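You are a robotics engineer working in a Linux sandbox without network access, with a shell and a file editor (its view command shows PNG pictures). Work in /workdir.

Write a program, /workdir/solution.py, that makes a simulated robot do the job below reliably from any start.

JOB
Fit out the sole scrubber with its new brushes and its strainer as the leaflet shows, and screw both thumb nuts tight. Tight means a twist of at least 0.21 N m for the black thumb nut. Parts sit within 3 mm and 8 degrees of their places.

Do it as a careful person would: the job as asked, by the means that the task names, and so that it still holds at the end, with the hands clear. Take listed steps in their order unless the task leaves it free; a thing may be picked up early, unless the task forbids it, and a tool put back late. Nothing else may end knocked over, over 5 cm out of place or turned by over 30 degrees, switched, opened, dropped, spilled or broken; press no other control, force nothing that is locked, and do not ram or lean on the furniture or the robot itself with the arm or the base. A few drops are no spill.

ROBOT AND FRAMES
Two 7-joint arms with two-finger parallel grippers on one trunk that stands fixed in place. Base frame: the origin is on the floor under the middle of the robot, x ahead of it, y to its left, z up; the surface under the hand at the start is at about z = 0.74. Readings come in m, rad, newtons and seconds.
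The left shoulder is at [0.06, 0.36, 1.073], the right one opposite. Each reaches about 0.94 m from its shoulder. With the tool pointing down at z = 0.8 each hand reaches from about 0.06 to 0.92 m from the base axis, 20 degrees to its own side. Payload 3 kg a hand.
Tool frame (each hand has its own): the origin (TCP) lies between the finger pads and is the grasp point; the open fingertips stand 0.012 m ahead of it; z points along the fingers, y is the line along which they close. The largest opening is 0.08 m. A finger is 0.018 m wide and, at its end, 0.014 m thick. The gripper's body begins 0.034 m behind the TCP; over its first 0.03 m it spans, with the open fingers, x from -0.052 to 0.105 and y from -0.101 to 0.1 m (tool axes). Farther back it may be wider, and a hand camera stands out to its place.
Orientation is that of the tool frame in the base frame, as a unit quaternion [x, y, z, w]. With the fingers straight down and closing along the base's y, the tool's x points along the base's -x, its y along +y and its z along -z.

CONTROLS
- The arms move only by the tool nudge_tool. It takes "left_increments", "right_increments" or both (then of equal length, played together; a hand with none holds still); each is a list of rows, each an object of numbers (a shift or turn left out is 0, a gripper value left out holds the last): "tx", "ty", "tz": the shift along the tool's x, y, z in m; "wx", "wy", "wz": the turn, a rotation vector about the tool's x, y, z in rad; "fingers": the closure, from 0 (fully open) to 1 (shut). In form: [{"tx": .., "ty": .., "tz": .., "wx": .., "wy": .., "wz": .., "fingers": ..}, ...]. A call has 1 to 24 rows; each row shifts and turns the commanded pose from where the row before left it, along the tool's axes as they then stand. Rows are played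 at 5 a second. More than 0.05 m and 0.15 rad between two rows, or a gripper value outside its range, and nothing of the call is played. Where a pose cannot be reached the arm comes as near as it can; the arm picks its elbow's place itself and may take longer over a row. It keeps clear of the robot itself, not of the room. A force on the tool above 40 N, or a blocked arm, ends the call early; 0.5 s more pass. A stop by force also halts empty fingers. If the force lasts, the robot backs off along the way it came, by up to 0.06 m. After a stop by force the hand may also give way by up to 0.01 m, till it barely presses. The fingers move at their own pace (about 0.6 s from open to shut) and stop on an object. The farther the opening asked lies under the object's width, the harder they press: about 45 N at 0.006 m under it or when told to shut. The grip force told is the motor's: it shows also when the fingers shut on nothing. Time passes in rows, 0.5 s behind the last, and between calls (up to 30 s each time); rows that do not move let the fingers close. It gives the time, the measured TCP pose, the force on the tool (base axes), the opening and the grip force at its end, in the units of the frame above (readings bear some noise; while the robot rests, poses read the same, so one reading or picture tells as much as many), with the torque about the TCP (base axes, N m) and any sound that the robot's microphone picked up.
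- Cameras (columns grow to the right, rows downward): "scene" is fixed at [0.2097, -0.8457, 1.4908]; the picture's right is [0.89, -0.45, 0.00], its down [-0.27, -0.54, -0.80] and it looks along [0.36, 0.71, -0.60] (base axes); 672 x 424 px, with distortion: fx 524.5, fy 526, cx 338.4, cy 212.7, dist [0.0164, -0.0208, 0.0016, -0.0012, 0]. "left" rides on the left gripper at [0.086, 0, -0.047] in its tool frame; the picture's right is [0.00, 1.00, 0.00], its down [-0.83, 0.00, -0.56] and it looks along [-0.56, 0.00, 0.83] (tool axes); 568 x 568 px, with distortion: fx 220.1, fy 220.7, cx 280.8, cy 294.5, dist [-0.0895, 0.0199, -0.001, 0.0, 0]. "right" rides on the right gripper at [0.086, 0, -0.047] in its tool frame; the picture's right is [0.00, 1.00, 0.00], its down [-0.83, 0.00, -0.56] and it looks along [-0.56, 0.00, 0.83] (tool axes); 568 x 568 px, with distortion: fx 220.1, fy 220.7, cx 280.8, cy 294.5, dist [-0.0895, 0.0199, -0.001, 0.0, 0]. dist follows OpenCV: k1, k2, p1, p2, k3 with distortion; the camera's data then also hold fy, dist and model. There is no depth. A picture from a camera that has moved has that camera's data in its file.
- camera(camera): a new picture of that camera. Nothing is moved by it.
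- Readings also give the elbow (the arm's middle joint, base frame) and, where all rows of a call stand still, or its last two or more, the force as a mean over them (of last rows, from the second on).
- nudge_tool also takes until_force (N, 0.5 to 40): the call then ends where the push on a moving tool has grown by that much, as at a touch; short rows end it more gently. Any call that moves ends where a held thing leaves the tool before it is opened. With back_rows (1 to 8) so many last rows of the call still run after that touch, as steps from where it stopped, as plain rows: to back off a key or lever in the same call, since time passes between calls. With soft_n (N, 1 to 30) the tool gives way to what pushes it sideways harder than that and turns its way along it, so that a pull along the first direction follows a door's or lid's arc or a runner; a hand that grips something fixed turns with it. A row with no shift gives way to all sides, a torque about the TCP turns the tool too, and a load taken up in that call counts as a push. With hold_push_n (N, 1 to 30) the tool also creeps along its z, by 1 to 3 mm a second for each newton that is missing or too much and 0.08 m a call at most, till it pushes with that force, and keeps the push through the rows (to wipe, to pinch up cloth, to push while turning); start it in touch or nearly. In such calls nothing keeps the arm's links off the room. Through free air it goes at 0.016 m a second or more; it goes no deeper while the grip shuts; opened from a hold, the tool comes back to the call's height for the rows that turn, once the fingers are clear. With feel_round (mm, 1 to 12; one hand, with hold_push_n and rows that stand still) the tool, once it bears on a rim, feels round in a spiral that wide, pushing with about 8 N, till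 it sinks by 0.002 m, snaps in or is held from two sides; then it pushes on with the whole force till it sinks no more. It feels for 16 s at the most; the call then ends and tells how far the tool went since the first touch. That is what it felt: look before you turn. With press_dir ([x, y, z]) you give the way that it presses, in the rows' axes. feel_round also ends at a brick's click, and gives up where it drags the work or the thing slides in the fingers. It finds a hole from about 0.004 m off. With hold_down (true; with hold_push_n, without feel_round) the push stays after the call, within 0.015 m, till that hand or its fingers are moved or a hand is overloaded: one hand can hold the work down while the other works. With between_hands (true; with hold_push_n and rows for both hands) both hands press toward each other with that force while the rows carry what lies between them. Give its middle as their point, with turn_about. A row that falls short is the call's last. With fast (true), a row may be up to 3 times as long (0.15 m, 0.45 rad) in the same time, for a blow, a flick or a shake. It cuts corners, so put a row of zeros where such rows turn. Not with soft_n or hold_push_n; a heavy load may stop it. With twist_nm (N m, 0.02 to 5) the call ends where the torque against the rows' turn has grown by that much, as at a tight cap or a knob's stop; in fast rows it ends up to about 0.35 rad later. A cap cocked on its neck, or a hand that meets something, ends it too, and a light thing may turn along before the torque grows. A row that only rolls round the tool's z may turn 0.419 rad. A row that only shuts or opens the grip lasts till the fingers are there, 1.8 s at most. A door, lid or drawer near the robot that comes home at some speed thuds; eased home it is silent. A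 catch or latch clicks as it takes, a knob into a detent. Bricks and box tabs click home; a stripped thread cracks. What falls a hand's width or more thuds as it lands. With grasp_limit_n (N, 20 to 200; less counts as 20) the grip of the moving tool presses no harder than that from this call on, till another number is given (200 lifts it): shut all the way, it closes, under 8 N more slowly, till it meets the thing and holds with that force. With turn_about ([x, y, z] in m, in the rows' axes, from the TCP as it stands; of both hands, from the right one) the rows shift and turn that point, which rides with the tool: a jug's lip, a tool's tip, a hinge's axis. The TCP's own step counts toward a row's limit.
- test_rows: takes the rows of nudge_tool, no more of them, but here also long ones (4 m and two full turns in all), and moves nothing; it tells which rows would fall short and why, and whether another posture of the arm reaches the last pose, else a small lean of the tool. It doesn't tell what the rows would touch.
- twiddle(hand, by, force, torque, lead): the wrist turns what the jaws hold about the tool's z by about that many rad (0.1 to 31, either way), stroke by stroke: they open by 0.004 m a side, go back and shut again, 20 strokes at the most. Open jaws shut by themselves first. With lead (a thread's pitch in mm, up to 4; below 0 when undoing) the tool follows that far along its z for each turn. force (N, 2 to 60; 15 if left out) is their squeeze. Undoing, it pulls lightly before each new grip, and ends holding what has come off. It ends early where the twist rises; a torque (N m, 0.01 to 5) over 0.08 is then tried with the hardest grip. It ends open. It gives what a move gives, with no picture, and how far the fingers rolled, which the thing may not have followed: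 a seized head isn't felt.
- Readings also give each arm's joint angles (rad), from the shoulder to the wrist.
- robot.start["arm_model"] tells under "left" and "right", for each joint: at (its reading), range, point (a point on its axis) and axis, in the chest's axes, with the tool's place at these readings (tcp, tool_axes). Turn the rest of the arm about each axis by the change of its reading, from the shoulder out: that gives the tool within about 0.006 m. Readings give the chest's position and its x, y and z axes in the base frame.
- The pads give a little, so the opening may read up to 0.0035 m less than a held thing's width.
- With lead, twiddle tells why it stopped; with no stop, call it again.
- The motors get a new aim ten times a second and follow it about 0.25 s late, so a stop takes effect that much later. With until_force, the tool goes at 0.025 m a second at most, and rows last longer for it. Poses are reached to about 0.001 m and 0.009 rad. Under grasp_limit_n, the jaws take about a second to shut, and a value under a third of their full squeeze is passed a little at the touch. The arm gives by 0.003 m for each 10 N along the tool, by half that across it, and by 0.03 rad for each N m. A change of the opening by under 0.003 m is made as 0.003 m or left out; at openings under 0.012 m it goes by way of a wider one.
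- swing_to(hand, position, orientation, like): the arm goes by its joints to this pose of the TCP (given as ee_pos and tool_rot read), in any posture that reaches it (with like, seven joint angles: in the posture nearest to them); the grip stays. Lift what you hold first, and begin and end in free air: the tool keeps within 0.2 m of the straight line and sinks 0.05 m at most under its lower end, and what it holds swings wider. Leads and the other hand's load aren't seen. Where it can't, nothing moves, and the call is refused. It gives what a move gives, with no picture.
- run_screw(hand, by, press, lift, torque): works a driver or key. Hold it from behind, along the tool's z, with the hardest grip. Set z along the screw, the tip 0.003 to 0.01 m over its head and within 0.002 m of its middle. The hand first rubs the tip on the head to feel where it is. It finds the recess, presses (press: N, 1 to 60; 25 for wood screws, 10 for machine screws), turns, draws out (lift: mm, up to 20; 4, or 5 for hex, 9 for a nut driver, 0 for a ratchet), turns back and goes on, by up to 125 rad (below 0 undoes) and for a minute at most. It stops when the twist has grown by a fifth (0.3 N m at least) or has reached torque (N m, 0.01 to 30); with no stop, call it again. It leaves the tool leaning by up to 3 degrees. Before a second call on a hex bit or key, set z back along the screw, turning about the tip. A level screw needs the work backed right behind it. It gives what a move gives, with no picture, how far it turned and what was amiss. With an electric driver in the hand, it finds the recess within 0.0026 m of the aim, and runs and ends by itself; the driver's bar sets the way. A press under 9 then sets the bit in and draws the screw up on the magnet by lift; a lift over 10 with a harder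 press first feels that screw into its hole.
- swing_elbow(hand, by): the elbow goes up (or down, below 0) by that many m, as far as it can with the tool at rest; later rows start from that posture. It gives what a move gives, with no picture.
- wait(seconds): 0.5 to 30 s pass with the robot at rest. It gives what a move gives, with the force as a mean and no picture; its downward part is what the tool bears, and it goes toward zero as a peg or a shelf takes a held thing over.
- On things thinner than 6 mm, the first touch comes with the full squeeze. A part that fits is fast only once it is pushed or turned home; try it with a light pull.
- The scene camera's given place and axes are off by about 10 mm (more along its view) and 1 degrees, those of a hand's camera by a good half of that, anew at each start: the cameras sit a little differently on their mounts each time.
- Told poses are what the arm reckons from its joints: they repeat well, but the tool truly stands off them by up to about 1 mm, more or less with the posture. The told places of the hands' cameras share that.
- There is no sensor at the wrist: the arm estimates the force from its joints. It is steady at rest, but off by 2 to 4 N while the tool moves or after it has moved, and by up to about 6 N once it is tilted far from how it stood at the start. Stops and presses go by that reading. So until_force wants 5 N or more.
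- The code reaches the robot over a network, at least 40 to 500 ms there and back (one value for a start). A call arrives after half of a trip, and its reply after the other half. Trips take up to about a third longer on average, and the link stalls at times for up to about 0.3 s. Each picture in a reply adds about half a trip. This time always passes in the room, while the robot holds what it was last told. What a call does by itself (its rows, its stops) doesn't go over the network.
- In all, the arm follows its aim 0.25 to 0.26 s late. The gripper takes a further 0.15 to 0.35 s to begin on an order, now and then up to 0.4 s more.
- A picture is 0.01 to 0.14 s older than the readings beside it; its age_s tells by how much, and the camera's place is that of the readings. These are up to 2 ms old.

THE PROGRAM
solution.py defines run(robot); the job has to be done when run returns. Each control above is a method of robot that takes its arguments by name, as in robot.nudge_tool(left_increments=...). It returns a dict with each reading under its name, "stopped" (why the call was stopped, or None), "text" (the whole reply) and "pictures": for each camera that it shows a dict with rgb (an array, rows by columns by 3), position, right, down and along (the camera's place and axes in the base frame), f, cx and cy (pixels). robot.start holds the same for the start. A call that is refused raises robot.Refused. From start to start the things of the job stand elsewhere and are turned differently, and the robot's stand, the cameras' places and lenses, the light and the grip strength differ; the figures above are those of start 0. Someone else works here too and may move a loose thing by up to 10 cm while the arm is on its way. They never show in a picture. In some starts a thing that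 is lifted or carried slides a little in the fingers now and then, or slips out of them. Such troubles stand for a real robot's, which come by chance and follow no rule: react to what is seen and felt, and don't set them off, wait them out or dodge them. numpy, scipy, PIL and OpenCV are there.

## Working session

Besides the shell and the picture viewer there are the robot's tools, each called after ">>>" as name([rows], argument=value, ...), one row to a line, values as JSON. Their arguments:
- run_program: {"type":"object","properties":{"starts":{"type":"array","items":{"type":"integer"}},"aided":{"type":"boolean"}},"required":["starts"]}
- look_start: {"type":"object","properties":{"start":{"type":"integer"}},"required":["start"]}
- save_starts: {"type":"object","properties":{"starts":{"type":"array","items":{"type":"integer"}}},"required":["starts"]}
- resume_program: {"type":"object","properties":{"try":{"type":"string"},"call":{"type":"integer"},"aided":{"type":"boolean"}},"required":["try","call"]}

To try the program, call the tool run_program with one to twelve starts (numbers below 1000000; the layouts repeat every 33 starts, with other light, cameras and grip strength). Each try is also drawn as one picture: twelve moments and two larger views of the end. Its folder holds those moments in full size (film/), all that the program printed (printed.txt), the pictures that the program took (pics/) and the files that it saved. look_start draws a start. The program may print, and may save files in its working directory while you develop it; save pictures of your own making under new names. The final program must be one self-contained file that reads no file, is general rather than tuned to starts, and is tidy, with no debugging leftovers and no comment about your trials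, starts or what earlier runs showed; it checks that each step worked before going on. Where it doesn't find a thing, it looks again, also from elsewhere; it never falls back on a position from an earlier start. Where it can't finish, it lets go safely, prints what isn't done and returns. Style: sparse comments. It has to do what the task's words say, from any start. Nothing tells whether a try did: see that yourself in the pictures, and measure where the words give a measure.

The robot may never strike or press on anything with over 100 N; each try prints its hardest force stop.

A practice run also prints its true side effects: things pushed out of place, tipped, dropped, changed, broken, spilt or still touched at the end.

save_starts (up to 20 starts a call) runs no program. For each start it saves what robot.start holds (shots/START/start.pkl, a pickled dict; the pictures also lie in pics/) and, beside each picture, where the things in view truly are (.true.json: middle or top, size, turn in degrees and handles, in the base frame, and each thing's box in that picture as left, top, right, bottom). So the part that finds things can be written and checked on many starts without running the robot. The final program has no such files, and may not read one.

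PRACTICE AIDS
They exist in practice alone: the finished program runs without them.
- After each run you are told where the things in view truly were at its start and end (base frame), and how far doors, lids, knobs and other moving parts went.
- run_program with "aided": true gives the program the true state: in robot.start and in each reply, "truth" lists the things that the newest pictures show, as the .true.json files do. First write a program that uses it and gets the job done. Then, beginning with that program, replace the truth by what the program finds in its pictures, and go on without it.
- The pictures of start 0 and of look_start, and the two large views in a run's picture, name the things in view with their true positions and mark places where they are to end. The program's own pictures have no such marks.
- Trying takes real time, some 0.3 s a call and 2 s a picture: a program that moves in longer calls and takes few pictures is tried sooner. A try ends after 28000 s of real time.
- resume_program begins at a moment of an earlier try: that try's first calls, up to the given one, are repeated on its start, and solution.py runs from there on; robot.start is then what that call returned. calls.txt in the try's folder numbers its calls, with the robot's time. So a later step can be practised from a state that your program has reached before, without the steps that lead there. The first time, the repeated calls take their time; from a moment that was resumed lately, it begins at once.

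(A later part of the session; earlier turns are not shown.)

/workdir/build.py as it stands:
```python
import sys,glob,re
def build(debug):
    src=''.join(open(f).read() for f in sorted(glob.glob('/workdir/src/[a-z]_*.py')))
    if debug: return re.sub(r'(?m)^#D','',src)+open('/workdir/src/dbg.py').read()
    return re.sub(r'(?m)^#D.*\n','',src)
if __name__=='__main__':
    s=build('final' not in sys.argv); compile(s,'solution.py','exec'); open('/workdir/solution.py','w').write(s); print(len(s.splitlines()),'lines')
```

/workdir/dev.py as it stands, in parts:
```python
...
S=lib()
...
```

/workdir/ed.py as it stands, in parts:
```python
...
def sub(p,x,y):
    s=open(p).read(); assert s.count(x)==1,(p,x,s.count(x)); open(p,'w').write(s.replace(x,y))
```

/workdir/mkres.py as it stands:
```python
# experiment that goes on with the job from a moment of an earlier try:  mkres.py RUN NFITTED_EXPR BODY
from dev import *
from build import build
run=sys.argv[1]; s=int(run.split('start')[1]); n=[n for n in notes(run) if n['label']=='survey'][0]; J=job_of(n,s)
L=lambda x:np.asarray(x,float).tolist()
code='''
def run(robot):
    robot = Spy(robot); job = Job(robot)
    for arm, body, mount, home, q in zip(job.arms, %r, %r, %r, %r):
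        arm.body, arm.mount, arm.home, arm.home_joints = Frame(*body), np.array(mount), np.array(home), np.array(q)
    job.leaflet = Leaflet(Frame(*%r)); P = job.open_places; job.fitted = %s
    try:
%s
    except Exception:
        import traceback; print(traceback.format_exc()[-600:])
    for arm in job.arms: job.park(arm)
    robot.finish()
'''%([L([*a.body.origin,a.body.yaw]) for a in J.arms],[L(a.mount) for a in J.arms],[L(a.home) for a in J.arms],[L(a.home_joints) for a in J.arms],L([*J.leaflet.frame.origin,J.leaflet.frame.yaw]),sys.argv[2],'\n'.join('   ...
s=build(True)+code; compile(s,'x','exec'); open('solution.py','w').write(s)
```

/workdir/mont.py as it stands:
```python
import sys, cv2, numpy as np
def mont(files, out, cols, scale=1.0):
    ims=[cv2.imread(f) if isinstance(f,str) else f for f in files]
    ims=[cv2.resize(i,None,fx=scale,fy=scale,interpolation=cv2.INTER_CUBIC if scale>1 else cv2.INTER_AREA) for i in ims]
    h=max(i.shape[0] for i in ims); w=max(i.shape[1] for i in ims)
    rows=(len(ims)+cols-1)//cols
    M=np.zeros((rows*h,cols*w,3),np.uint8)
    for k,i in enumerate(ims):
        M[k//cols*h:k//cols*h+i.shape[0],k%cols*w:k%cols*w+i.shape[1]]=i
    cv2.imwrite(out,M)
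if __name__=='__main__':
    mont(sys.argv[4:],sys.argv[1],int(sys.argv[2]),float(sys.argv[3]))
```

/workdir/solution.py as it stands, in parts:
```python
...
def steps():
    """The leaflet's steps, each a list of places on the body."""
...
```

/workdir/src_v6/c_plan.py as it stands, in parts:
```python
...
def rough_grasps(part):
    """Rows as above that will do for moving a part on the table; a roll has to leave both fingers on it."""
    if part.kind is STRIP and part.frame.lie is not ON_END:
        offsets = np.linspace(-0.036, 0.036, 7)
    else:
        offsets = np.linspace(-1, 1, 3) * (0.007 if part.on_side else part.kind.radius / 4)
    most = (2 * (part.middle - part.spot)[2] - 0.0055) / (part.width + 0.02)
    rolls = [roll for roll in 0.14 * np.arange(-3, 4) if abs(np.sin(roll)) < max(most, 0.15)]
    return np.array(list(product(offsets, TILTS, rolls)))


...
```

View /workdir/v/a.png

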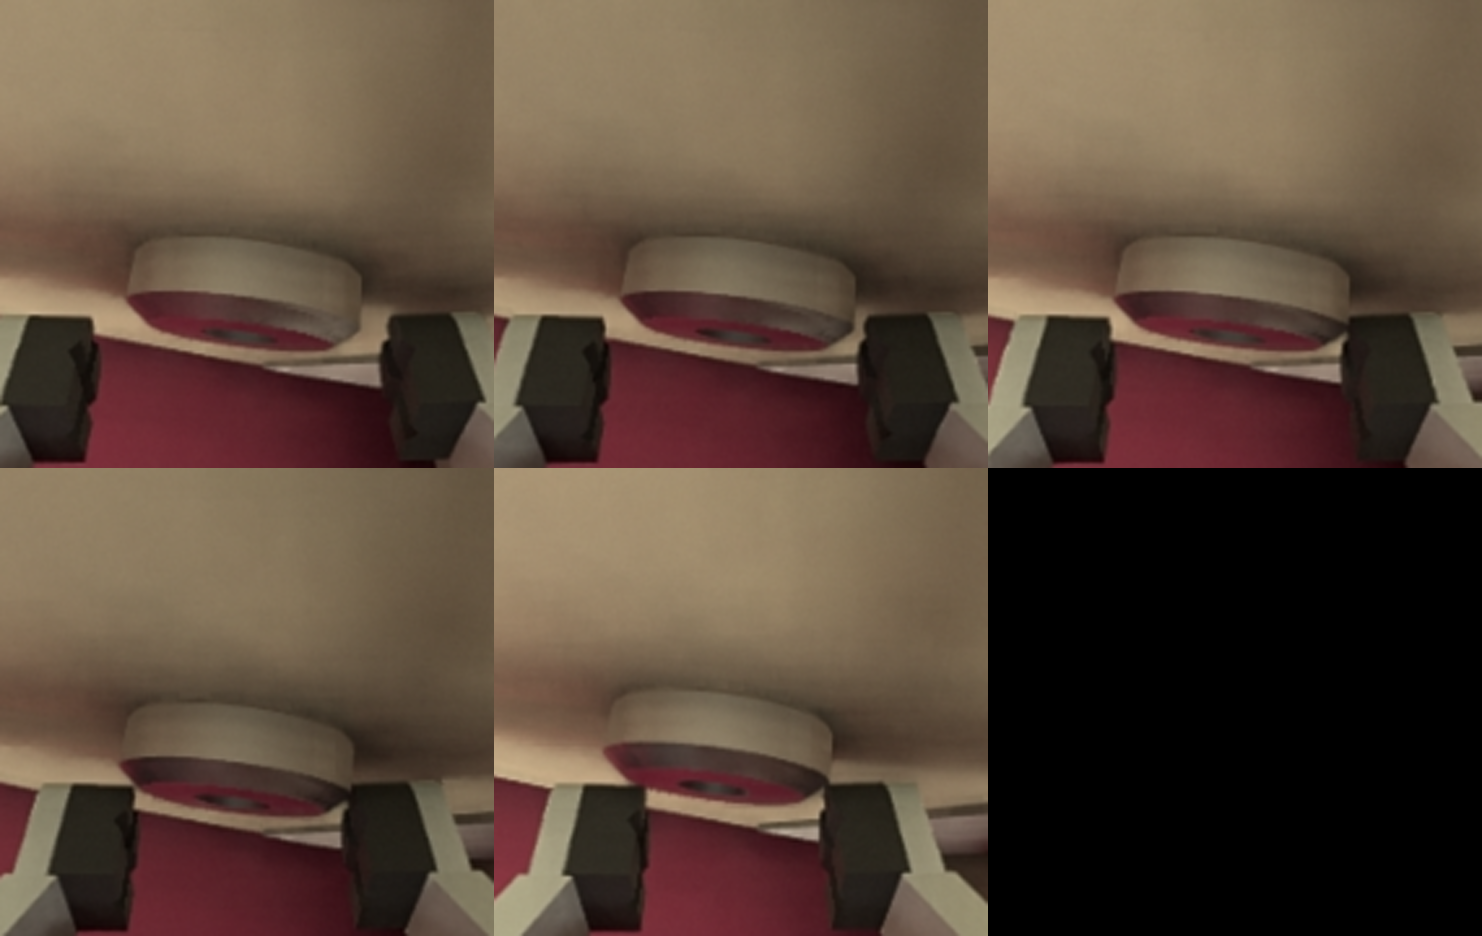

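```bash
cd /workdir; cat t13.py; cat u1.py; python - <<'EOF'
from ed import *
sub(c,"if abs(np.sin(roll)) < max(most, 0.15)]","if abs(np.sin(roll)) < most]")
EOF
grep -n "most" src/c_plan.py; nproc
```

```text
# dry run of the whole plan on all true layouts
from t11 import *
from sim import dry
for s in (map(int,sys.argv[1:]) if sys.argv[1:] else range(33)):
    J=job(s); have=[p.kind for p in J.loose]
    for k in set(S.KIT):
        for i in range(S.KIT.count(k)-have.count(k)):
            J.loose.append(S.resting(k,np.array([0.42+0.08*i,0.6 if k is S.NUT else -0.62,0.74])))
    dry(J,s)
# how often can moved / fallen parts not be reached?
from t11 import *
fall=int(sys.argv[1]); rng=np.random.default_rng(fall+10); C=np.zeros(4,int); bad=[]
def best(J,q,G):
    keep=J.loose; J.loose=[q]
    r=min(J.pick_options(a,q,G)[1].min() for a in J.arms); J.loose=keep; return r
for s in range(33):
    for J,q,place in cases(s,rng,2,fall):
        C[0]+=1
        if q.upright and best(J,q,S.exact_grasps(q.kind))<20: continue
        C[1]+=1
        G=S.rough_grasps(q); c=best(J,q,G)
        if c<40: continue
        C[2]+=1
        G2=np.array(list(product(np.unique(G[:,0]),np.radians(np.arange(-50,56,5)),0.14*np.arange(-4,5))))
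        c2=best(J,q,G2); C[3]+=c2>60
        b=J.arms[0].body.to_local(q.middle)
        bad.append('%d %s%s w%.2f,%.2f b%.2f,%.2f leaf%.0f c%.0f>%.0f'%(s,q.kind.name,'' if q.upright else '*%d'%np.degrees(np.arccos(q.frame.lie[2,2])),*q.middle[:2],*b[:2],J.leaflet.distance(q.middle)*1000,c,c2))
print(fall,C); print('\n'.join(bad))
124:    most = (2 * (part.middle - part.spot)[2] - 0.0055) / (part.width + 0.02)
125:    rolls = [roll for roll in 0.14 * np.arange(-3, 4) if abs(np.sin(roll)) < most]
2
```

```bash
cd /workdir; cat sim.py; sed -n 1,60p t11.py; (time python t13.py) 2>&1 | cut -c1-250 | tail -45
```

```text
# dry-run the planner on surveyed layouts
from dev import *
import types,time
def mkjob(s,loose,leaf,bodies):
    J=S.Job(types.SimpleNamespace(start=pickle.load(open(f'shots/{s%33}/start.pkl','rb'))))
    for a,b in zip(J.arms,bodies): a.body=b
    J.loose=loose; J.leaflet=leaf; return J
def dry(J,s,verbose=False):
    out=[];t0=time.time();tmax=0
    for places in S.steps():
        n=0
        while places:
            t=time.time()
            try: p=J.choose(places)
            except S.Mishap: p=None
            tmax=max(tmax,time.time()-t); n+=1
            if p is None or n>6:
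                q=[q for q in J.loose if q.kind is places[0].kind]; out.append('FAIL %s %s'%(places[0].kind.name,[x.frame.origin[:2] for x in q]))
                if q: J.loose.remove(q[0])
                J.fitted.append(places.pop()); continue
            st=p.place is None
            if verbose or st or p.cost>(18 if p.part.kind is S.STRIP else 12): out.append('%s%s %s c%.0f y%.0f t%.0f r%.0f'%('STAGE '*st,p.part.kind.name,p.arm.name[0],p.cost,*np.degrees(p.pick[3:6]))+(' %s %s'%(p.pick[:3],p.put) if verbose else ''))
            if st: J.loose.remove(p.part); J.loose.append(p.laid)
            else: places.remove(p.place); J.loose.remove(p.part); J.fitted.append(p.place)
    print(s,'t%.0f/%.0f'%(time.time()-t0,tmax),('\n  ' if verbose else '; ').join(out))
if __name__=='__main__':
  for s in map(int,sys.argv[1:]):
    D=data(f'runs/008_start{s}'); V=[v for n in('left','right') for v in D[n]['survey']]
    B=[S.Frame(*D[n]['body']) for n in('left','right')]; L=S.find_leaflet(V,B[1])
    dry(mkjob(s,S.find_parts(V,S.KIT,(),S.Solid(0,-0.05,0,S.BODY_HALF,B[1]),L),L,B),s,s==3)
# pick feasibility of nominal / moved / fallen parts on all layouts
from dev import *
import types,time
from itertools import product
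LAY=pickle.load(open('lay.pkl','rb'))
def job(s):
    J=S.Job(types.SimpleNamespace(start=pickle.load(open(f'shots/{s}/start.pkl','rb'))))
    body=S.Frame(*LAY[s][0],0)
    for a in J.arms:a.body=body
    J.loose=[S.Part(NM[t['name']] if t['name'] in NM else S.NUT,S.Frame(*t['centre'][:2],0.74,np.radians(t['yaw']-90))) for t in truth(s)]
    J.leaflet=S.Leaflet(S.Frame(*(LAY[s][1]+np.array([0.008,0,0,0]))))
    return J
def free(J,part,but):
    pts=part.frame.to_world(part.kind.points)
    return min(o.distance(pts).min() for o in J.obstacles(J.arms[0],but))>0.001 and pts[:,0].min()>0.32
def cases(s,rng,n,fall):
    J=job(s)
    for places in S.steps():
        for place in places:
            ps=[p for p in J.loose if p.kind is place.kind]
            if ps:
                p=ps[rng.integers(len(ps))]
                for k in range(n):
                    for _ in range(20):
                        a=rng.uniform(0,6.28); r=rng.uniform(0.02,0.1) if not fall else abs(rng.normal(0,0.07))
                        lie=([S.UPRIGHT]+p.kind.falls)[rng.integers(len(p.kind.falls)+1)] if fall else S.UPRIGHT
                        q=S.resting(p.kind,p.frame.origin+[r*np.cos(a),r*np.sin(a),0],rng.uniform(0,6.28) if fall else p.frame.yaw,lie)
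                        if free(J,q,p): break
                    else: continue
                    J.loose.remove(p); J.loose.append(q); yield J,q,place; J.loose.remove(q); J.loose.append(p)
                J.loose.remove(p)
            J.fitted.append(place)
def feasible(J,q,G,alone=False):
    keep=J.loose
    if alone: J.loose=[q]
    r=any(np.isfinite(J.pick_options(a,q,G)[1]).any() for a in J.arms)
    J.loose=keep; return r
if __name__=='__main__':
  for fall in(0,1):
    rng=np.random.default_rng(fall); C=np.zeros(5,int); bad=[]
    for s in range(33):
        for J,q,place in cases(s,rng,1,fall):
            C[0]+=1
            G=S.grasps_for(q.kind,S.TILTS)
            if feasible(J,q,G): continue
            C[1]+=1
            if feasible(J,q,G,True): continue
            C[2]+=1
            G2=np.concatenate([G+[0,0,np.radians(r)] for r in(-15,-8,8,15)])
            if feasible(J,q,G2,True): continue
            C[3]+=1
            b=J.arms[0].body.to_local(q.middle)
            bad.append('%d %s%s w%.2f,%.2f b%.2f,%.2f leaf%.0f'%(s,q.kind.name,'' if q.upright else '*',*q.middle[:2],*b[:2],J.leaflet.distance(q.middle)*1000))
    print(fall,C); print('; '.join(bad))
0 t9/2 
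1 t10/2 STAGE thumb nut l c0 y10 t0 r0
2 t8/2 STAGE red strip brush r c0 y53 t-2 r0; STAGE thumb nut l c0 y10 t0 r0
3 t6/1 red strip brush l c19 y-33 t5 r0
4 t6/1 
5 t7/1 
6 t7/2 STAGE thumb nut l c0 y10 t0 r0
7 t7/1 
8 t7/1 
9 t7/1 clamp flange r c15 y20 t-30 r0
10 t7/1 STAGE spacer r c4 y20 t-12 r8
11 t7/1 
12 t7/1 
13 t6/1 red strip brush l c19 y-70 t-20 r0
14 t6/1 red strip brush r c20 y-67 t5 r0
15 t7/1 
16 t6/1 
17 t7/1 
18 t7/1 
19 t7/1 STAGE red strip brush l c0 y-53 t-2 r0
20 t9/2 STAGE blue ring l c10 y-50 t-28 r-8; STAGE thumb nut l c0 y10 t0 r0
21 t6/1 STAGE red strip brush l c5 y-96 t-2 r8
22 t7/1 
23 t6/1 
24 t7/1 STAGE red strip brush l c8 y-80 t-15 r8
25 t6/1 
26 t7/1 
27 t7/1 
28 t6/1 
29 t6/1 
30 t6/1 
31 t7/1 STAGE spacer r c8 y10 t-12 r8
32 t8/1 STAGE red strip brush l c3 y80 t10 r-8

real	3m49.329s
user	3m41.609s
sys	0m4.291s
```

```bash
cd /workdir; python mkres.py 047_start207 "P[:16]" "job.survey()\\nfor places in list(steps())[-2:]: job.fit(places)"; tail -16 solution.py | cut -c1-200; python - <<'EOF'
from dev import *
P=[p for ps in S.steps() for p in ps]
for i,p in enumerate(P): print(i,p.kind.name,p[1:])
EOF
```

```text
        p = Rotation.from_rotvec(np.array(m['axis'][k]) * (q[k] - m['at'][k])).apply(p - m['point'][k]) + m['point'][k]
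    return 1000 * np.linalg.norm(p + arm.robot.start['chest position'] - wrist(arm, arm.measured())[0])
KIT = [place.kind for places in steps() for place in places]

def run(robot):
    robot = Spy(robot); job = Job(robot)
    for arm, body, mount, home, q in zip(job.arms, [[0.6144296150564597, -0.05016871669578976, 0.7904983724810216, 0.0018097207437199573], [0.615342780869946, -0.04994125604640283, 0.7904941746761809,
        arm.body, arm.mount, arm.home, arm.home_joints = Frame(*body), np.array(mount), np.array(home), np.array(q)
    job.leaflet = Leaflet(Frame(*[0.8644291729195425, -0.1166800923617001, 0.7404983724810216, 0.03180972074371996])); P = job.open_places; job.fitted = P[:16]
    try:
        job.survey()
        for places in list(steps())[-2:]: job.fit(places)
    except Exception:
        import traceback; print(traceback.format_exc()[-600:])
    for arm in job.arms: job.park(arm)
    robot.finish()
0 strainer (-0.058, 0.0, -0.0105)
1 red strip brush (0.02, 0.025, -0.0105)
2 red strip brush (0.02, -0.025, -0.0105)
3 splash disc (0.02, 0.082, 0.0)
4 splash disc (0.02, -0.082, 0.0)
5 black ring (0.02, 0.082, np.float64(0.014))
6 black ring (0.02, -0.082, np.float64(0.014))
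7 spacer (0.02, 0.082, np.float64(0.034))
8 spacer (0.02, -0.082, np.float64(0.034))
9 blue ring (0.02, 0.082, np.float64(0.048))
10 blue ring (0.02, -0.082, np.float64(0.048))
11 spacer (0.02, 0.082, np.float64(0.068))
12 spacer (0.02, -0.082, np.float64(0.068))
13 white ring (0.02, 0.082, np.float64(0.082))
14 white ring (0.02, -0.082, np.float64(0.082))
15 clamp flange (0.02, 0.082, np.float64(0.10200000000000001))
16 clamp flange (0.02, -0.082, np.float64(0.10200000000000001))
17 thumb nut (0.02, 0.082, np.float64(0.114))
18 thumb nut (0.02, -0.082, np.float64(0.114))
```

```bash
cd /workdir; python mkres.py 047_start207 "P[:15] + [P[16]]" "job.survey()\\njob.fit(list(steps())[-2])"
```

```text
(no output)
```

>>> resume_program(try="047_start207", call=484)

```text
start 207: the program ran to its end; ended at 873 s after 80 calls; force stops 0; side effects: none; picture: runs/049_start207/film.png
truly, at the start (base frame, m): splash disc middle [0.799, -0.115, 0.747], turned 86.0 degrees; black brush ring middle [0.777, 0.265, 0.75], turned -68.0 degrees; orange spacer middle [0.512, 0.306, 0.747], turned 50.0 degrees; blue brush ring middle [0.469, 0.104, 0.75], turned -16.0 degrees; orange spacer middle [0.652, 0.139, 0.747], turned -70.0 degrees; white brush ring middle [0.587, 0.198, 0.75], turned -1.0 degrees; clamp flange middle [0.407, 0.243, 0.746], turned 171.0 degrees; red strip brush middle [0.808, 0.16, 0.757], turned -6.0 degrees; splash disc middle [0.49, 0.013, 0.747], turned 119.0 degrees; black brush ring middle [0.767, -0.247, 0.75], turned -176.0 degrees; orange spacer middle [0.708, -0.438, 0.747], turned 71.0 degrees; blue brush ring middle [0.591, -0.428, 0.75], turned 167.0 degrees; orange spacer middle [0.543, -0.287, 0.747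], turned -35.0 degrees; white brush ring middle [0.628, -0.535, 0.75], turned 169.0 degrees; clamp flange middle [0.925, -0.41, 0.746], turned -45.0 degrees; red strip brush middle [0.475, -0.393, 0.757], turned 174.0 degrees
truly, at the end (base frame, m): splash disc middle [0.635, -0.132, 0.797], turned 60.0 degrees; black brush ring middle [0.635, 0.032, 0.814], turned -78.0 degrees; orange spacer middle [0.635, 0.033, 0.831], turned 41.0 degrees; blue brush ring middle [0.635, 0.033, 0.848], turned -16.0 degrees; orange spacer middle [0.634, 0.032, 0.864], turned -10.0 degrees; white brush ring middle [0.635, 0.032, 0.881], turned -10.0 degrees; red strip brush middle [0.636, -0.025, 0.796], turned -90.0 degrees; splash disc middle [0.635, 0.032, 0.797], turned 118.0 degrees; black brush ring middle [0.635, -0.132, 0.814], turned -167.0 degrees; orange spacer middle [0.635, -0.132, 0.831], turned 82.0 degrees; blue brush ring middle [0.635, -0.131, 0.848], turned 177.0 degrees; orange spacer middle [0.635, -0.132, 0.864], turned -45.0 degrees; white brush ring middle [0.635, -0.132, 0.881], turned 179.0 degrees; clamp flange middle [0.634, 0.032, 0.897], turned -46.0 degrees; red strip brush middle [0.636, -0.075, 0.796], turned 90.0 degrees; black thumb nut middle [0.667, 0.413, 0.75], turned 107.0 degrees
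```

```bash
cd /workdir; cut -c1-200 runs/049_start207/log.txt
```

```text
37 survey 3 of 3
37 clamp flange right 9.3 [0.921, -0.412, 0.757, 0.349, -0.48, 0.0] [0.765, -0.421, 0.757, 0.175, -0.48, 0.0] STAGE
38   unwind [-0.401, -0.122, -0.15, 2.295, -0.021, 0.969, -0.541]
41   before 7 [0.38, -0.396, 1.128]
42   elbow 7 [0.38, -0.396, 1.128] [-0.751, -0.942, -0.149, -1.316, 1.947, -1.328]
44  look 0.53 [-0.6, 1.5] q [-0.1, 1.1, 0.1, 1.0, 0.2, 0.6, -0.6] w 7
49  gap -0.2 [-0.402, 0.11, -0.398] 29.2
52  laid [-0.7, 0.4, -0.2, -2.7, -0.7, 5.3]
56 clamp flange right 0.0 [0.77, -0.42, 0.754, 0.0, 0.0, 0.0] [0.635, 0.032, 0.906, 0.175, 0.0, 0.0] Place
59  look 0.52 [-0.4, 0.9] q [-0.0, 0.8, -0.1, 1.5, 0.1, 0.9, -0.1] w 4
64  gap 0.7 [0.1, 0.7, -0.194] 28.5
68  body [-0.0, 0.6] 0.0007 q [0.5, 0.5, 0.1, 1.6, -0.1, 1.1, 0.5] w 4
72  in [0.0, 0.0] [-0.424, -0.063, 0.1] 6 [0.2, 0.5, 0.4]
79  seated 0.49 0.11
```

```bash
cd /workdir; python build.py final; diff solution.py final_v6.py; cp solution.py final_v7.py; rm -rf src_v7; cp -r src src_v7
```

```text
1403 lines
869c869
<     rolls = [roll for roll in 0.14 * np.arange(-3, 4) if abs(np.sin(roll)) < most]
---
>     rolls = [roll for roll in 0.14 * np.arange(-3, 4) if abs(np.sin(roll)) < max(most, 0.15)]
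```

>>> run_program(starts=[215,216,217,218,219,220,221,222,223,224,225,240])

```text
start 215: the program ran to its end; ended at 1433 s after 603 calls; force stops 0; side effects: none; picture: runs/050_start215/film.png
truly, at the start (base frame, m): splash disc middle [0.473, 0.022, 0.747], turned -156.0 degrees; black brush ring middle [0.859, 0.389, 0.75], turned -29.0 degrees; orange spacer middle [0.738, 0.366, 0.747], turned -20.0 degrees; blue brush ring middle [0.77, 0.256, 0.75], turned -53.0 degrees; orange spacer middle [0.51, 0.317, 0.747], turned -159.0 degrees; white brush ring middle [0.615, 0.39, 0.75], turned 98.0 degrees; clamp flange middle [0.377, 0.377, 0.746], turned 169.0 degrees; red strip brush middle [0.758, 0.085, 0.757], turned -41.0 degrees; splash disc middle [0.476, -0.071, 0.747], turned -12.0 degrees; black brush ring middle [0.779, -0.187, 0.75], turned 61.0 degrees; orange spacer middle [0.711, -0.206, 0.747], turned 30.0 degrees; blue brush ring middle [0.596, -0.149, 0.75], turned -57.0 degrees; orange spacer middle [0.389, -0.282, 0.747], turned -59.0 degrees; white brush ring middle [0.651, -0.355, 0.75], turned -17.0 degrees; clamp flange middle [0.447, -0.211, 0.746], turned -31.0 degrees; red strip brush middle [0.759, -0.042, 0.757], turned -77.0 degrees
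truly, at the end (base frame, m): splash disc middle [0.635, 0.182, 0.797], turned -156.0 degrees; black brush ring middle [0.635, 0.182, 0.814], turned -12.0 degrees; blue brush ring middle [0.635, 0.182, 0.848], turned -53.0 degrees; orange spacer middle [0.635, 0.182, 0.865], turned -140.0 degrees; white brush ring middle [0.635, 0.182, 0.882], turned 98.0 degrees; clamp flange middle [0.634, 0.182, 0.898], turned 172.0 degrees; red strip brush middle [0.636, 0.125, 0.796], turned -90.0 degrees; splash disc middle [0.635, 0.018, 0.797], turned -7.0 degrees; black brush ring middle [0.635, 0.018, 0.814], turned 71.0 degrees; blue brush ring middle [0.635, 0.018, 0.848], turned -58.0 degrees; orange spacer middle [0.635, 0.018, 0.865], turned -46.0 degrees; white brush ring middle [0.635, 0.018, 0.882], turned -6.0 degrees; clamp flange middle [0.635, 0.018, 0.898], turned -30.0 degrees; red strip brush middle [0.634, 0.075, 0.796], turned -90.0 degrees; drain strainer middle [0.557, 0.099, 0.794], turned 121.0 degrees; black thumb nut middle [0.635, 0.182, 0.914], turned -4.0 degrees

start 216: the program ran to its end; ended at 1298 s after 474 calls; force stops 0; side effects: none; picture: runs/050_start216/film.png
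truly, at the start (base frame, m): splash disc middle [0.496, -0.088, 0.747], turned 64.0 degrees; black brush ring middle [0.512, 0.499, 0.75], turned -16.0 degrees; orange spacer middle [0.832, 0.3, 0.747], turned 73.0 degrees; blue brush ring middle [0.583, 0.343, 0.75], turned -135.0 degrees; orange spacer middle [0.742, 0.096, 0.747], turned -104.0 degrees; white brush ring middle [0.769, 0.011, 0.75], turned -53.0 degrees; clamp flange middle [0.823, 0.522, 0.746], turned 157.0 degrees; red strip brush middle [0.416, 0.184, 0.757], turned 153.0 degrees; splash disc middle [0.356, -0.169, 0.747], turned 55.0 degrees; black brush ring middle [0.782, -0.434, 0.75], turned 77.0 degrees; orange spacer middle [0.472, -0.173, 0.747], turned 90.0 degrees; blue brush ring middle [0.59, -0.212, 0.75], turned 107.0 degrees; orange spacer middle [0.724, -0.11, 0.747], turned 97.0 degrees; white brush ring middle [0.689, -0.236, 0.75], turned -159.0 degrees; clamp flange middle [0.54, -0.467, 0.746], turned 87.0 degrees; red strip brush middle [0.814, -0.275, 0.757], turned 74.0 degrees
truly, at the end (base frame, m): splash disc middle [0.635, -0.032, 0.797], turned 63.0 degrees; black brush ring middle [0.635, 0.132, 0.814], turned -26.0 degrees; blue brush ring middle [0.635, 0.132, 0.848], turned -144.0 degrees; white brush ring middle [0.635, -0.032, 0.882], turned 168.0 degrees; clamp flange middle [0.635, 0.133, 0.898], turned 135.0 degrees; red strip brush middle [0.636, 0.024, 0.796], turned 90.0 degrees; splash disc middle [0.635, 0.132, 0.797], turned 63.0 degrees; black brush ring middle [0.635, -0.031, 0.814], turned 87.0 degrees; blue brush ring middle [0.635, -0.032, 0.848], turned 118.0 degrees; white brush ring middle [0.635, 0.132, 0.882], turned -157.0 degrees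; clamp flange middle [0.635, -0.032, 0.898], turned 97.0 degrees; red strip brush middle [0.634, 0.075, 0.796], turned 90.0 degrees; drain strainer middle [0.558, 0.05, 0.794], turned -41.0 degrees; black thumb nut middle [0.635, 0.132, 0.914], turned 6.0 degrees; black thumb nut middle [0.635, -0.032, 0.914], turned -5.0 degrees

start 217: the program ran to its end; ended at 1709 s after 723 calls; force stops 0; side effects: none; picture: runs/050_start217/film.png
truly, at the start (base frame, m): splash disc middle [0.476, 0.246, 0.747], turned 23.0 degrees; black brush ring middle [0.776, 0.252, 0.75], turned -45.0 degrees; orange spacer middle [0.378, 0.335, 0.747], turned -167.0 degrees; blue brush ring middle [0.472, 0.135, 0.75], turned 142.0 degrees; orange spacer middle [0.525, 0.442, 0.747], turned -111.0 degrees; white brush ring middle [0.866, 0.425, 0.75], turned -155.0 degrees; clamp flange middle [0.378, 0.092, 0.746], turned 93.0 degrees; red strip brush middle [0.647, 0.319, 0.757], turned 28.0 degrees; splash disc middle [0.708, -0.383, 0.747], turned -88.0 degrees; black brush ring middle [0.723, -0.226, 0.75], turned 114.0 degrees; orange spacer middle [0.753, -0.001, 0.747], turned 20.0 degrees; blue brush ring middle [0.504, -0.126, 0.75], turned 35.0 degrees; orange spacer middle [0.706, -0.157, 0.747], turned -176.0 degrees; white brush ring middle [0.831, -0.219, 0.75], turned -130.0 degrees; clamp flange middle [0.534, -0.367, 0.746], turned -38.0 degrees; red strip brush middle [0.785, 0.086, 0.757], turned -143.0 degrees
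truly, at the end (base frame, m): splash disc middle [0.635, 0.132, 0.797], turned 13.0 degrees; black brush ring middle [0.634, 0.132, 0.814], turned -56.0 degrees; orange spacer middle [0.635, 0.132, 0.831], turned -176.0 degrees; blue brush ring middle [0.635, 0.132, 0.848], turned 148.0 degrees; orange spacer middle [0.635, 0.132, 0.865], turned -46.0 degrees; white brush ring middle [0.635, 0.132, 0.882], turned -166.0 degrees; clamp flange middle [0.636, 0.132, 0.898], turned 98.0 degrees; red strip brush middle [0.635, 0.076, 0.796], turned 90.0 degrees; splash disc middle [0.635, -0.032, 0.797], turned -78.0 degrees; black brush ring middle [0.635, -0.031, 0.814], turned 145.0 degrees; blue brush ring middle [0.634, -0.032, 0.848], turned 34.0 degrees; orange spacer middle [0.635, -0.032, 0.831], turned -146.0 degrees; red strip brush middle [0.635, 0.025, 0.796], turned -90.0 degrees; drain strainer middle [0.557, 0.05, 0.794], turned 36.0 degrees; black thumb nut middle [0.635, 0.132, 0.914], turned 91.0 degrees; black thumb nut middle [0.635, -0.032, 0.914], turned -83.0 degrees

start 218: the program ran to its end; ended at 1817 s after 780 calls; force stops 0; side effects: none; picture: runs/050_start218/film.png
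truly, at the start (base frame, m): splash disc middle [0.539, 0.137, 0.747], turned -52.0 degrees; black brush ring middle [0.864, 0.358, 0.75], turned 13.0 degrees; orange spacer middle [0.521, -0.046, 0.747], turned -117.0 degrees; blue brush ring middle [0.847, 0.032, 0.75], turned 5.0 degrees; orange spacer middle [0.693, 0.202, 0.747], turned -110.0 degrees; white brush ring middle [0.464, 0.326, 0.75], turned 130.0 degrees; clamp flange middle [0.852, 0.149, 0.746], turned -79.0 degrees; red strip brush middle [0.755, 0.296, 0.757], turned 171.0 degrees; splash disc middle [0.832, -0.311, 0.747], turned -107.0 degrees; black brush ring middle [0.498, -0.186, 0.75], turned 26.0 degrees; orange spacer middle [0.482, -0.095, 0.747], turned -12.0 degrees; blue brush ring middle [0.842, -0.22, 0.75], turned -83.0 degrees; orange spacer middle [0.724, -0.433, 0.747], turned 124.0 degrees; white brush ring middle [0.757, -0.524, 0.75], turned 138.0 degrees; clamp flange middle [0.66, -0.26, 0.746], turned 124.0 degrees; red strip brush middle [0.817, -0.108, 0.757], turned 26.0 degrees
truly, at the end (base frame, m): splash disc middle [0.685, 0.032, 0.797], turned -46.0 degrees; black brush ring middle [0.685, 0.032, 0.814], turned 3.0 degrees; blue brush ring middle [0.685, 0.032, 0.848], turned -24.0 degrees; orange spacer middle [0.684, 0.032, 0.831], turned -120.0 degrees; white brush ring middle [0.685, 0.032, 0.882], turned 121.0 degrees; clamp flange middle [0.685, 0.031, 0.898], turned -82.0 degrees; red strip brush middle [0.686, -0.025, 0.796], turned 90.0 degrees; splash disc middle [0.685, -0.132, 0.797], turned -103.0 degrees; black brush ring middle [0.685, -0.132, 0.814], turned 16.0 degrees; orange spacer middle [0.685, -0.132, 0.865], turned -22.0 degrees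; blue brush ring middle [0.685, -0.132, 0.848], turned -123.0 degrees; orange spacer middle [0.685, -0.132, 0.831], turned 124.0 degrees; white brush ring middle [0.685, -0.132, 0.882], turned 138.0 degrees; clamp flange middle [0.685, -0.133, 0.898], turned 64.0 degrees; red strip brush middle [0.686, -0.075, 0.796], turned -90.0 degrees; drain strainer middle [0.608, -0.05, 0.794], turned -78.0 degrees

start 219: the program ran to its end; ended at 1256 s after 516 calls; force stops 0; side effects: none; picture: runs/050_start219/film.png
truly, at the start (base frame, m): splash disc middle [0.807, 0.019, 0.747], turned -59.0 degrees; black brush ring middle [0.69, 0.26, 0.75], turned -45.0 degrees; orange spacer middle [0.719, 0.465, 0.747], turned -90.0 degrees; blue brush ring middle [0.589, 0.472, 0.75], turned 51.0 degrees; orange spacer middle [0.857, 0.312, 0.747], turned 69.0 degrees; white brush ring middle [0.714, 0.163, 0.75], turned 64.0 degrees; clamp flange middle [0.576, 0.157, 0.746], turned -16.0 degrees; red strip brush middle [0.809, 0.131, 0.757], turned -6.0 degrees; splash disc middle [0.459, -0.004, 0.747], turned 23.0 degrees; black brush ring middle [0.634, -0.56, 0.75], turned -101.0 degrees; orange spacer middle [0.904, -0.288, 0.747], turned 14.0 degrees; blue brush ring middle [0.849, -0.461, 0.75], turned 125.0 degrees; orange spacer middle [0.725, -0.185, 0.747], turned -9.0 degrees; white brush ring middle [0.355, -0.396, 0.75], turned -32.0 degrees; clamp flange middle [0.726, -0.251, 0.746], turned 62.0 degrees; red strip brush middle [0.453, -0.181, 0.757], turned 148.0 degrees
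truly, at the end (base frame, m): splash disc middle [0.635, 0.032, 0.797], turned -18.0 degrees; black brush ring middle [0.635, 0.032, 0.814], turned -50.0 degrees; blue brush ring middle [0.635, 0.032, 0.848], turned 40.0 degrees; orange spacer middle [0.635, -0.132, 0.831], turned 63.0 degrees; white brush ring middle [0.635, 0.032, 0.882], turned 35.0 degrees; clamp flange middle [0.635, 0.032, 0.898], turned 24.0 degrees; red strip brush middle [0.636, -0.025, 0.796], turned 89.0 degrees; splash disc middle [0.635, -0.132, 0.797], turned 23.0 degrees; black brush ring middle [0.635, -0.132, 0.814], turned -92.0 degrees; blue brush ring middle [0.635, -0.132, 0.848], turned 137.0 degrees; orange spacer middle [0.635, -0.132, 0.865], turned -8.0 degrees; white brush ring middle [0.635, -0.132, 0.882], turned -22.0 degrees; clamp flange middle [0.635, -0.132, 0.898], turned 82.0 degrees; red strip brush middle [0.636, -0.075, 0.796], turned 89.0 degrees; drain strainer middle [0.557, -0.051, 0.794], turned 87.0 degrees; black thumb nut middle [0.635, 0.032, 0.914], turned -45.0 degrees

start 220: the program ran to its end; ended at 1443 s after 581 calls; force stops 0; side effects: none; picture: runs/050_start220/film.png
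truly, at the start (base frame, m): splash disc middle [0.555, 0.3, 0.747], turned 48.0 degrees; black brush ring middle [0.497, 0.18, 0.75], turned 115.0 degrees; orange spacer middle [0.656, 0.177, 0.747], turned -6.0 degrees; blue brush ring middle [0.788, 0.227, 0.75], turned -28.0 degrees; orange spacer middle [0.502, 0.107, 0.747], turned -60.0 degrees; white brush ring middle [0.457, -0.014, 0.75], turned -72.0 degrees; clamp flange middle [0.73, 0.131, 0.746], turned 37.0 degrees; red strip brush middle [0.555, 0.439, 0.757], turned 93.0 degrees; splash disc middle [0.789, -0.271, 0.747], turned -82.0 degrees; black brush ring middle [0.654, -0.482, 0.75], turned -143.0 degrees; orange spacer middle [0.756, -0.05, 0.747], turned 23.0 degrees; blue brush ring middle [0.358, -0.231, 0.75], turned -121.0 degrees; orange spacer middle [0.694, -0.273, 0.747], turned 27.0 degrees; white brush ring middle [0.871, -0.421, 0.75], turned 34.0 degrees; clamp flange middle [0.558, -0.517, 0.746], turned -149.0 degrees; red strip brush middle [0.803, -0.519, 0.757], turned 106.0 degrees
truly, at the end (base frame, m): splash disc middle [0.635, 0.032, 0.797], turned 41.0 degrees; black brush ring middle [0.635, 0.032, 0.814], turned 125.0 degrees; blue brush ring middle [0.635, 0.032, 0.848], turned -38.0 degrees; white brush ring middle [0.635, 0.031, 0.882], turned -72.0 degrees; clamp flange middle [0.635, 0.032, 0.898], turned 17.0 degrees; red strip brush middle [0.636, -0.026, 0.796], turned 90.0 degrees; splash disc middle [0.635, -0.132, 0.797], turned -72.0 degrees; black brush ring middle [0.635, -0.132, 0.814], turned -133.0 degrees; orange spacer middle [0.635, -0.132, 0.865], turned 54.0 degrees; blue brush ring middle [0.635, -0.132, 0.848], turned -112.0 degrees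; orange spacer middle [0.635, -0.132, 0.831], turned 67.0 degrees; white brush ring middle [0.635, -0.132, 0.882], turned 44.0 degrees; clamp flange middle [0.635, -0.132, 0.898], turned -138.0 degrees; red strip brush middle [0.634, -0.075, 0.796], turned 91.0 degrees; drain strainer middle [0.556, -0.05, 0.794], turned -29.0 degrees; black thumb nut middle [0.635, 0.032, 0.914], turned 92.0 degrees

start 221: the program ran to its end; ended at 1361 s after 486 calls; force stops 0; side effects: none; picture: runs/050_start221/film.png
truly, at the start (base frame, m): splash disc middle [0.886, 0.427, 0.747], turned 167.0 degrees; black brush ring middle [0.625, 0.607, 0.75], turned 2.0 degrees; orange spacer middle [0.811, 0.474, 0.747], turned 9.0 degrees; blue brush ring middle [0.57, 0.382, 0.75], turned 167.0 degrees; orange spacer middle [0.689, 0.437, 0.747], turned -142.0 degrees; white brush ring middle [0.446, 0.573, 0.75], turned -160.0 degrees; clamp flange middle [0.75, 0.382, 0.746], turned 91.0 degrees; red strip brush middle [0.783, 0.284, 0.757], turned 45.0 degrees; splash disc middle [0.377, -0.002, 0.747], turned -103.0 degrees; black brush ring middle [0.73, -0.125, 0.75], turned -42.0 degrees; orange spacer middle [0.791, -0.23, 0.747], turned -76.0 degrees; blue brush ring middle [0.626, -0.104, 0.75], turned 112.0 degrees; orange spacer middle [0.454, -0.068, 0.747], turned 126.0 degrees; white brush ring middle [0.452, -0.266, 0.75], turned -153.0 degrees; clamp flange middle [0.633, -0.368, 0.746], turned -140.0 degrees; red strip brush middle [0.755, -0.002, 0.757], turned -142.0 degrees
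truly, at the end (base frame, m): splash disc middle [0.635, 0.068, 0.797], turned 169.0 degrees; black brush ring middle [0.635, 0.232, 0.814], turned -6.0 degrees; blue brush ring middle [0.635, 0.232, 0.848], turned 127.0 degrees; white brush ring middle [0.635, 0.232, 0.882], turned -170.0 degrees; clamp flange middle [0.635, 0.232, 0.898], turned 91.0 degrees; red strip brush middle [0.636, 0.175, 0.796], turned 90.0 degrees; splash disc middle [0.635, 0.232, 0.797], turned -100.0 degrees; black brush ring middle [0.635, 0.068, 0.814], turned -32.0 degrees; blue brush ring middle [0.635, 0.068, 0.848], turned 112.0 degrees; white brush ring middle [0.635, 0.068, 0.882], turned -143.0 degrees; clamp flange middle [0.635, 0.068, 0.898], turned -133.0 degrees; red strip brush middle [0.636, 0.125, 0.796], turned -89.0 degrees; drain strainer middle [0.557, 0.15, 0.794], turned 57.0 degrees; black thumb nut middle [0.635, 0.232, 0.914], turned 130.0 degrees; black thumb nut middle [0.635, 0.068, 0.914], turned -87.0 degrees; wheeled truck middle [0.63, -0.875, 0.782], turned 90.0 degrees

start 222: the program ran to its end; ended at 1272 s after 545 calls; force stops 0; side effects: none; picture: runs/050_start222/film.png
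truly, at the start (base frame, m): splash disc middle [0.578, 0.538, 0.747], turned 144.0 degrees; black brush ring middle [0.467, 0.32, 0.75], turned 128.0 degrees; orange spacer middle [0.709, 0.369, 0.747], turned -131.0 degrees; blue brush ring middle [0.738, 0.292, 0.75], turned 174.0 degrees; orange spacer middle [0.797, 0.516, 0.747], turned 28.0 degrees; white brush ring middle [0.755, 0.607, 0.75], turned 76.0 degrees; clamp flange middle [0.531, 0.446, 0.746], turned -139.0 degrees; red strip brush middle [0.704, 0.443, 0.757], turned 77.0 degrees; splash disc middle [0.763, 0.203, 0.747], turned 99.0 degrees; black brush ring middle [0.656, -0.035, 0.75], turned 15.0 degrees; orange spacer middle [0.536, -0.279, 0.747], turned -178.0 degrees; blue brush ring middle [0.567, -0.05, 0.75], turned -94.0 degrees; orange spacer middle [0.748, 0.073, 0.747], turned 125.0 degrees; white brush ring middle [0.487, -0.179, 0.75], turned -168.0 degrees; clamp flange middle [0.756, -0.092, 0.746], turned 55.0 degrees; red strip brush middle [0.815, 0.073, 0.757], turned -170.0 degrees
truly, at the end (base frame, m): splash disc middle [0.635, 0.232, 0.797], turned 138.0 degrees; black brush ring middle [0.635, 0.232, 0.814], turned 130.0 degrees; blue brush ring middle [0.635, 0.232, 0.848], turned -176.0 degrees; white brush ring middle [0.635, 0.232, 0.882], turned 76.0 degrees; clamp flange middle [0.635, 0.232, 0.898], turned -146.0 degrees; red strip brush middle [0.636, 0.175, 0.796], turned 90.0 degrees; splash disc middle [0.635, 0.068, 0.797], turned 113.0 degrees; black brush ring middle [0.635, 0.068, 0.814], turned -44.0 degrees; blue brush ring middle [0.635, 0.068, 0.848], turned -133.0 degrees; orange spacer middle [0.635, 0.068, 0.865], turned -76.0 degrees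; white brush ring middle [0.635, 0.068, 0.882], turned -168.0 degrees; clamp flange middle [0.635, 0.068, 0.898], turned 55.0 degrees; red strip brush middle [0.636, 0.126, 0.796], turned -90.0 degrees; drain strainer middle [0.557, 0.15, 0.794], turned -66.0 degrees; black thumb nut middle [0.635, 0.232, 0.914], turned -167.0 degrees; black thumb nut middle [0.635, 0.068, 0.914], turned 23.0 degrees

start 223: the program ran to its end; ended at 1208 s after 502 calls; force stops 0; side effects: none; picture: runs/050_start223/film.png
truly, at the start (base frame, m): splash disc middle [0.466, -0.045, 0.747], turned -144.0 degrees; black brush ring middle [0.649, 0.305, 0.75], turned -88.0 degrees; orange spacer middle [0.705, 0.435, 0.747], turned 104.0 degrees; blue brush ring middle [0.751, 0.19, 0.75], turned -72.0 degrees; orange spacer middle [0.373, 0.324, 0.747], turned 19.0 degrees; white brush ring middle [0.551, 0.199, 0.75], turned -91.0 degrees; clamp flange middle [0.561, 0.397, 0.746], turned 134.0 degrees; red strip brush middle [0.357, 0.105, 0.757], turned -31.0 degrees; splash disc middle [0.766, 0.054, 0.747], turned -65.0 degrees; black brush ring middle [0.459, -0.158, 0.75], turned 24.0 degrees; orange spacer middle [0.701, -0.465, 0.747], turned -4.0 degrees; blue brush ring middle [0.528, -0.349, 0.75], turned -64.0 degrees; orange spacer middle [0.727, -0.032, 0.747], turned 57.0 degrees; white brush ring middle [0.628, -0.49, 0.75], turned -108.0 degrees; clamp flange middle [0.372, -0.448, 0.746], turned 119.0 degrees; red strip brush middle [0.73, -0.244, 0.757], turned -5.0 degrees
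truly, at the end (base frame, m): splash disc middle [0.635, -0.132, 0.797], turned -144.0 degrees; black brush ring middle [0.635, 0.032, 0.814], turned -98.0 degrees; blue brush ring middle [0.635, 0.032, 0.848], turned -83.0 degrees; white brush ring middle [0.635, 0.032, 0.882], turned -101.0 degrees; clamp flange middle [0.635, 0.032, 0.898], turned 125.0 degrees; red strip brush middle [0.636, -0.025, 0.796], turned -90.0 degrees; splash disc middle [0.635, 0.032, 0.797], turned -78.0 degrees; black brush ring middle [0.635, -0.132, 0.814], turned 25.0 degrees; orange spacer middle [0.635, -0.132, 0.831], turned 7.0 degrees; blue brush ring middle [0.635, -0.132, 0.848], turned -54.0 degrees; orange spacer middle [0.635, -0.132, 0.865], turned 66.0 degrees; white brush ring middle [0.635, -0.132, 0.882], turned -97.0 degrees; clamp flange middle [0.635, -0.132, 0.898], turned 128.0 degrees; red strip brush middle [0.634, -0.075, 0.796], turned -89.0 degrees; drain strainer middle [0.557, -0.05, 0.794], turned 142.0 degrees; black thumb nut middle [0.635, 0.032, 0.914], turned 80.0 degrees

start 224: the program ran to its end; ended at 1230 s after 494 calls; force stops 0; side effects: none; picture: runs/050_start224/film.png
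truly, at the start (base frame, m): splash disc middle [0.758, 0.378, 0.747], turned -19.0 degrees; black brush ring middle [0.652, 0.294, 0.75], turned 32.0 degrees; orange spacer middle [0.75, 0.261, 0.747], turned 176.0 degrees; blue brush ring middle [0.773, -0.028, 0.75], turned 16.0 degrees; orange spacer middle [0.643, 0.155, 0.747], turned -82.0 degrees; white brush ring middle [0.506, 0.13, 0.75], turned 91.0 degrees; clamp flange middle [0.456, 0.416, 0.746], turned 78.0 degrees; red strip brush middle [0.781, 0.145, 0.757], turned 92.0 degrees; splash disc middle [0.374, -0.23, 0.747], turned -27.0 degrees; black brush ring middle [0.809, -0.112, 0.75], turned 7.0 degrees; orange spacer middle [0.581, -0.244, 0.747], turned 76.0 degrees; blue brush ring middle [0.732, -0.444, 0.75], turned 92.0 degrees; orange spacer middle [0.796, -0.251, 0.747], turned -145.0 degrees; white brush ring middle [0.64, -0.451, 0.75], turned -119.0 degrees; clamp flange middle [0.695, -0.267, 0.746], turned 6.0 degrees; red strip brush middle [0.426, -0.084, 0.757], turned 178.0 degrees
truly, at the end (base frame, m): splash disc middle [0.634, 0.033, 0.797], turned -26.0 degrees; black brush ring middle [0.635, 0.032, 0.814], turned 22.0 degrees; blue brush ring middle [0.635, 0.033, 0.848], turned 64.0 degrees; white brush ring middle [0.635, 0.033, 0.882], turned 92.0 degrees; clamp flange middle [0.635, 0.033, 0.898], turned 63.0 degrees; red strip brush middle [0.634, -0.074, 0.796], turned 90.0 degrees; splash disc middle [0.635, -0.132, 0.797], turned -13.0 degrees; black brush ring middle [0.635, -0.132, 0.814], turned -13.0 degrees; orange spacer middle [0.635, -0.132, 0.865], turned 24.0 degrees; blue brush ring middle [0.635, -0.132, 0.848], turned 102.0 degrees; orange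 spacer middle [0.636, -0.132, 0.831], turned -135.0 degrees; white brush ring middle [0.635, -0.131, 0.882], turned -109.0 degrees; clamp flange middle [0.635, -0.132, 0.898], turned 46.0 degrees; red strip brush middle [0.636, -0.024, 0.796], turned -90.0 degrees; drain strainer middle [0.557, -0.05, 0.794], turned 161.0 degrees; black thumb nut middle [0.635, 0.032, 0.914], turned -90.0 degrees

start 225: the program ran to its end; ended at 1578 s after 582 calls; force stops 2, the hardest at 40 N; side effects: none; picture: runs/050_start225/film.png
truly, at the start (base frame, m): splash disc middle [0.684, 0.422, 0.747], turned -176.0 degrees; black brush ring middle [0.589, 0.392, 0.75], turned -66.0 degrees; orange spacer middle [0.738, 0.12, 0.747], turned -57.0 degrees; blue brush ring middle [0.476, 0.365, 0.75], turned -109.0 degrees; orange spacer middle [0.757, 0.005, 0.747], turned -96.0 degrees; white brush ring middle [0.474, 0.111, 0.75], turned 85.0 degrees; clamp flange middle [0.469, 0.254, 0.746], turned -50.0 degrees; red strip brush middle [0.548, 0.492, 0.757], turned -51.0 degrees; splash disc middle [0.577, -0.212, 0.747], turned -136.0 degrees; black brush ring middle [0.898, -0.146, 0.75], turned -161.0 degrees; orange spacer middle [0.479, -0.124, 0.747], turned -173.0 degrees; blue brush ring middle [0.461, 0.012, 0.75], turned 168.0 degrees; orange spacer middle [0.718, -0.174, 0.747], turned -90.0 degrees; white brush ring middle [0.654, -0.468, 0.75], turned 36.0 degrees; clamp flange middle [0.575, -0.324, 0.746], turned -72.0 degrees; red strip brush middle [0.783, -0.297, 0.757], turned -162.0 degrees
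truly, at the end (base frame, m): splash disc middle [0.635, 0.133, 0.797], turned 171.0 degrees; black brush ring middle [0.635, 0.132, 0.814], turned -75.0 degrees; blue brush ring middle [0.635, 0.132, 0.848], turned -118.0 degrees; orange spacer middle [0.635, -0.032, 0.865], turned 55.0 degrees; white brush ring middle [0.635, 0.133, 0.882], turned 85.0 degrees; clamp flange middle [0.635, 0.133, 0.898], turned -54.0 degrees; red strip brush middle [0.636, 0.076, 0.796], turned -90.0 degrees; splash disc middle [0.635, -0.032, 0.797], turned -126.0 degrees; black brush ring middle [0.636, -0.032, 0.814], turned -171.0 degrees; blue brush ring middle [0.636, -0.032, 0.848], turned 168.0 degrees; white brush ring middle [0.635, -0.032, 0.882], turned 46.0 degrees; clamp flange middle [0.635, -0.032, 0.898], turned -62.0 degrees; red strip brush middle [0.636, 0.025, 0.796], turned -90.0 degrees; drain strainer middle [0.557, 0.05, 0.794], turned 148.0 degrees; black thumb nut middle [0.635, 0.132, 0.914], turned 125.0 degrees; black thumb nut middle [0.635, -0.032, 0.914], turned 125.0 degrees

start 240: the program ran to its end; ended at 1411 s after 632 calls; force stops 0; side effects: none; picture: runs/050_start240/film.png
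truly, at the start (base frame, m): splash disc middle [0.799, -0.115, 0.747], turned 86.0 degrees; black brush ring middle [0.777, 0.265, 0.75], turned -68.0 degrees; orange spacer middle [0.512, 0.306, 0.747], turned 50.0 degrees; blue brush ring middle [0.469, 0.103, 0.75], turned -16.0 degrees; orange spacer middle [0.652, 0.139, 0.747], turned -70.0 degrees; white brush ring middle [0.587, 0.198, 0.75], turned -1.0 degrees; clamp flange middle [0.407, 0.243, 0.746], turned 171.0 degrees; red strip brush middle [0.808, 0.159, 0.757], turned -6.0 degrees; splash disc middle [0.49, 0.013, 0.747], turned 119.0 degrees; black brush ring middle [0.767, -0.247, 0.75], turned -176.0 degrees; orange spacer middle [0.707, -0.439, 0.747], turned 71.0 degrees; blue brush ring middle [0.591, -0.428, 0.75], turned 167.0 degrees; orange spacer middle [0.543, -0.287, 0.747], turned -35.0 degrees; white brush ring middle [0.627, -0.535, 0.75], turned 169.0 degrees; clamp flange middle [0.924, -0.41, 0.746], turned -45.0 degrees; red strip brush middle [0.475, -0.393, 0.757], turned 174.0 degrees
truly, at the end (base frame, m): splash disc middle [0.635, -0.132, 0.797], turned 56.0 degrees; black brush ring middle [0.635, 0.032, 0.814], turned -78.0 degrees; orange spacer middle [0.635, 0.032, 0.831], turned 45.0 degrees; blue brush ring middle [0.635, 0.032, 0.848], turned -17.0 degrees; orange spacer middle [0.635, 0.033, 0.865], turned -10.0 degrees; white brush ring middle [0.635, 0.032, 0.882], turned -10.0 degrees; clamp flange middle [0.635, -0.132, 0.898], turned 161.0 degrees; red strip brush middle [0.635, -0.025, 0.796], turned -90.0 degrees; splash disc middle [0.635, 0.032, 0.797], turned 118.0 degrees; black brush ring middle [0.635, -0.132, 0.814], turned -163.0 degrees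; orange spacer middle [0.634, -0.132, 0.831], turned 81.0 degrees; blue brush ring middle [0.634, -0.132, 0.848], turned 177.0 degrees; orange spacer middle [0.636, -0.132, 0.865], turned -45.0 degrees; white brush ring middle [0.635, -0.132, 0.882], turned 179.0 degrees; clamp flange middle [0.635, 0.033, 0.898], turned -35.0 degrees; red strip brush middle [0.636, -0.074, 0.796], turned 90.0 degrees
```

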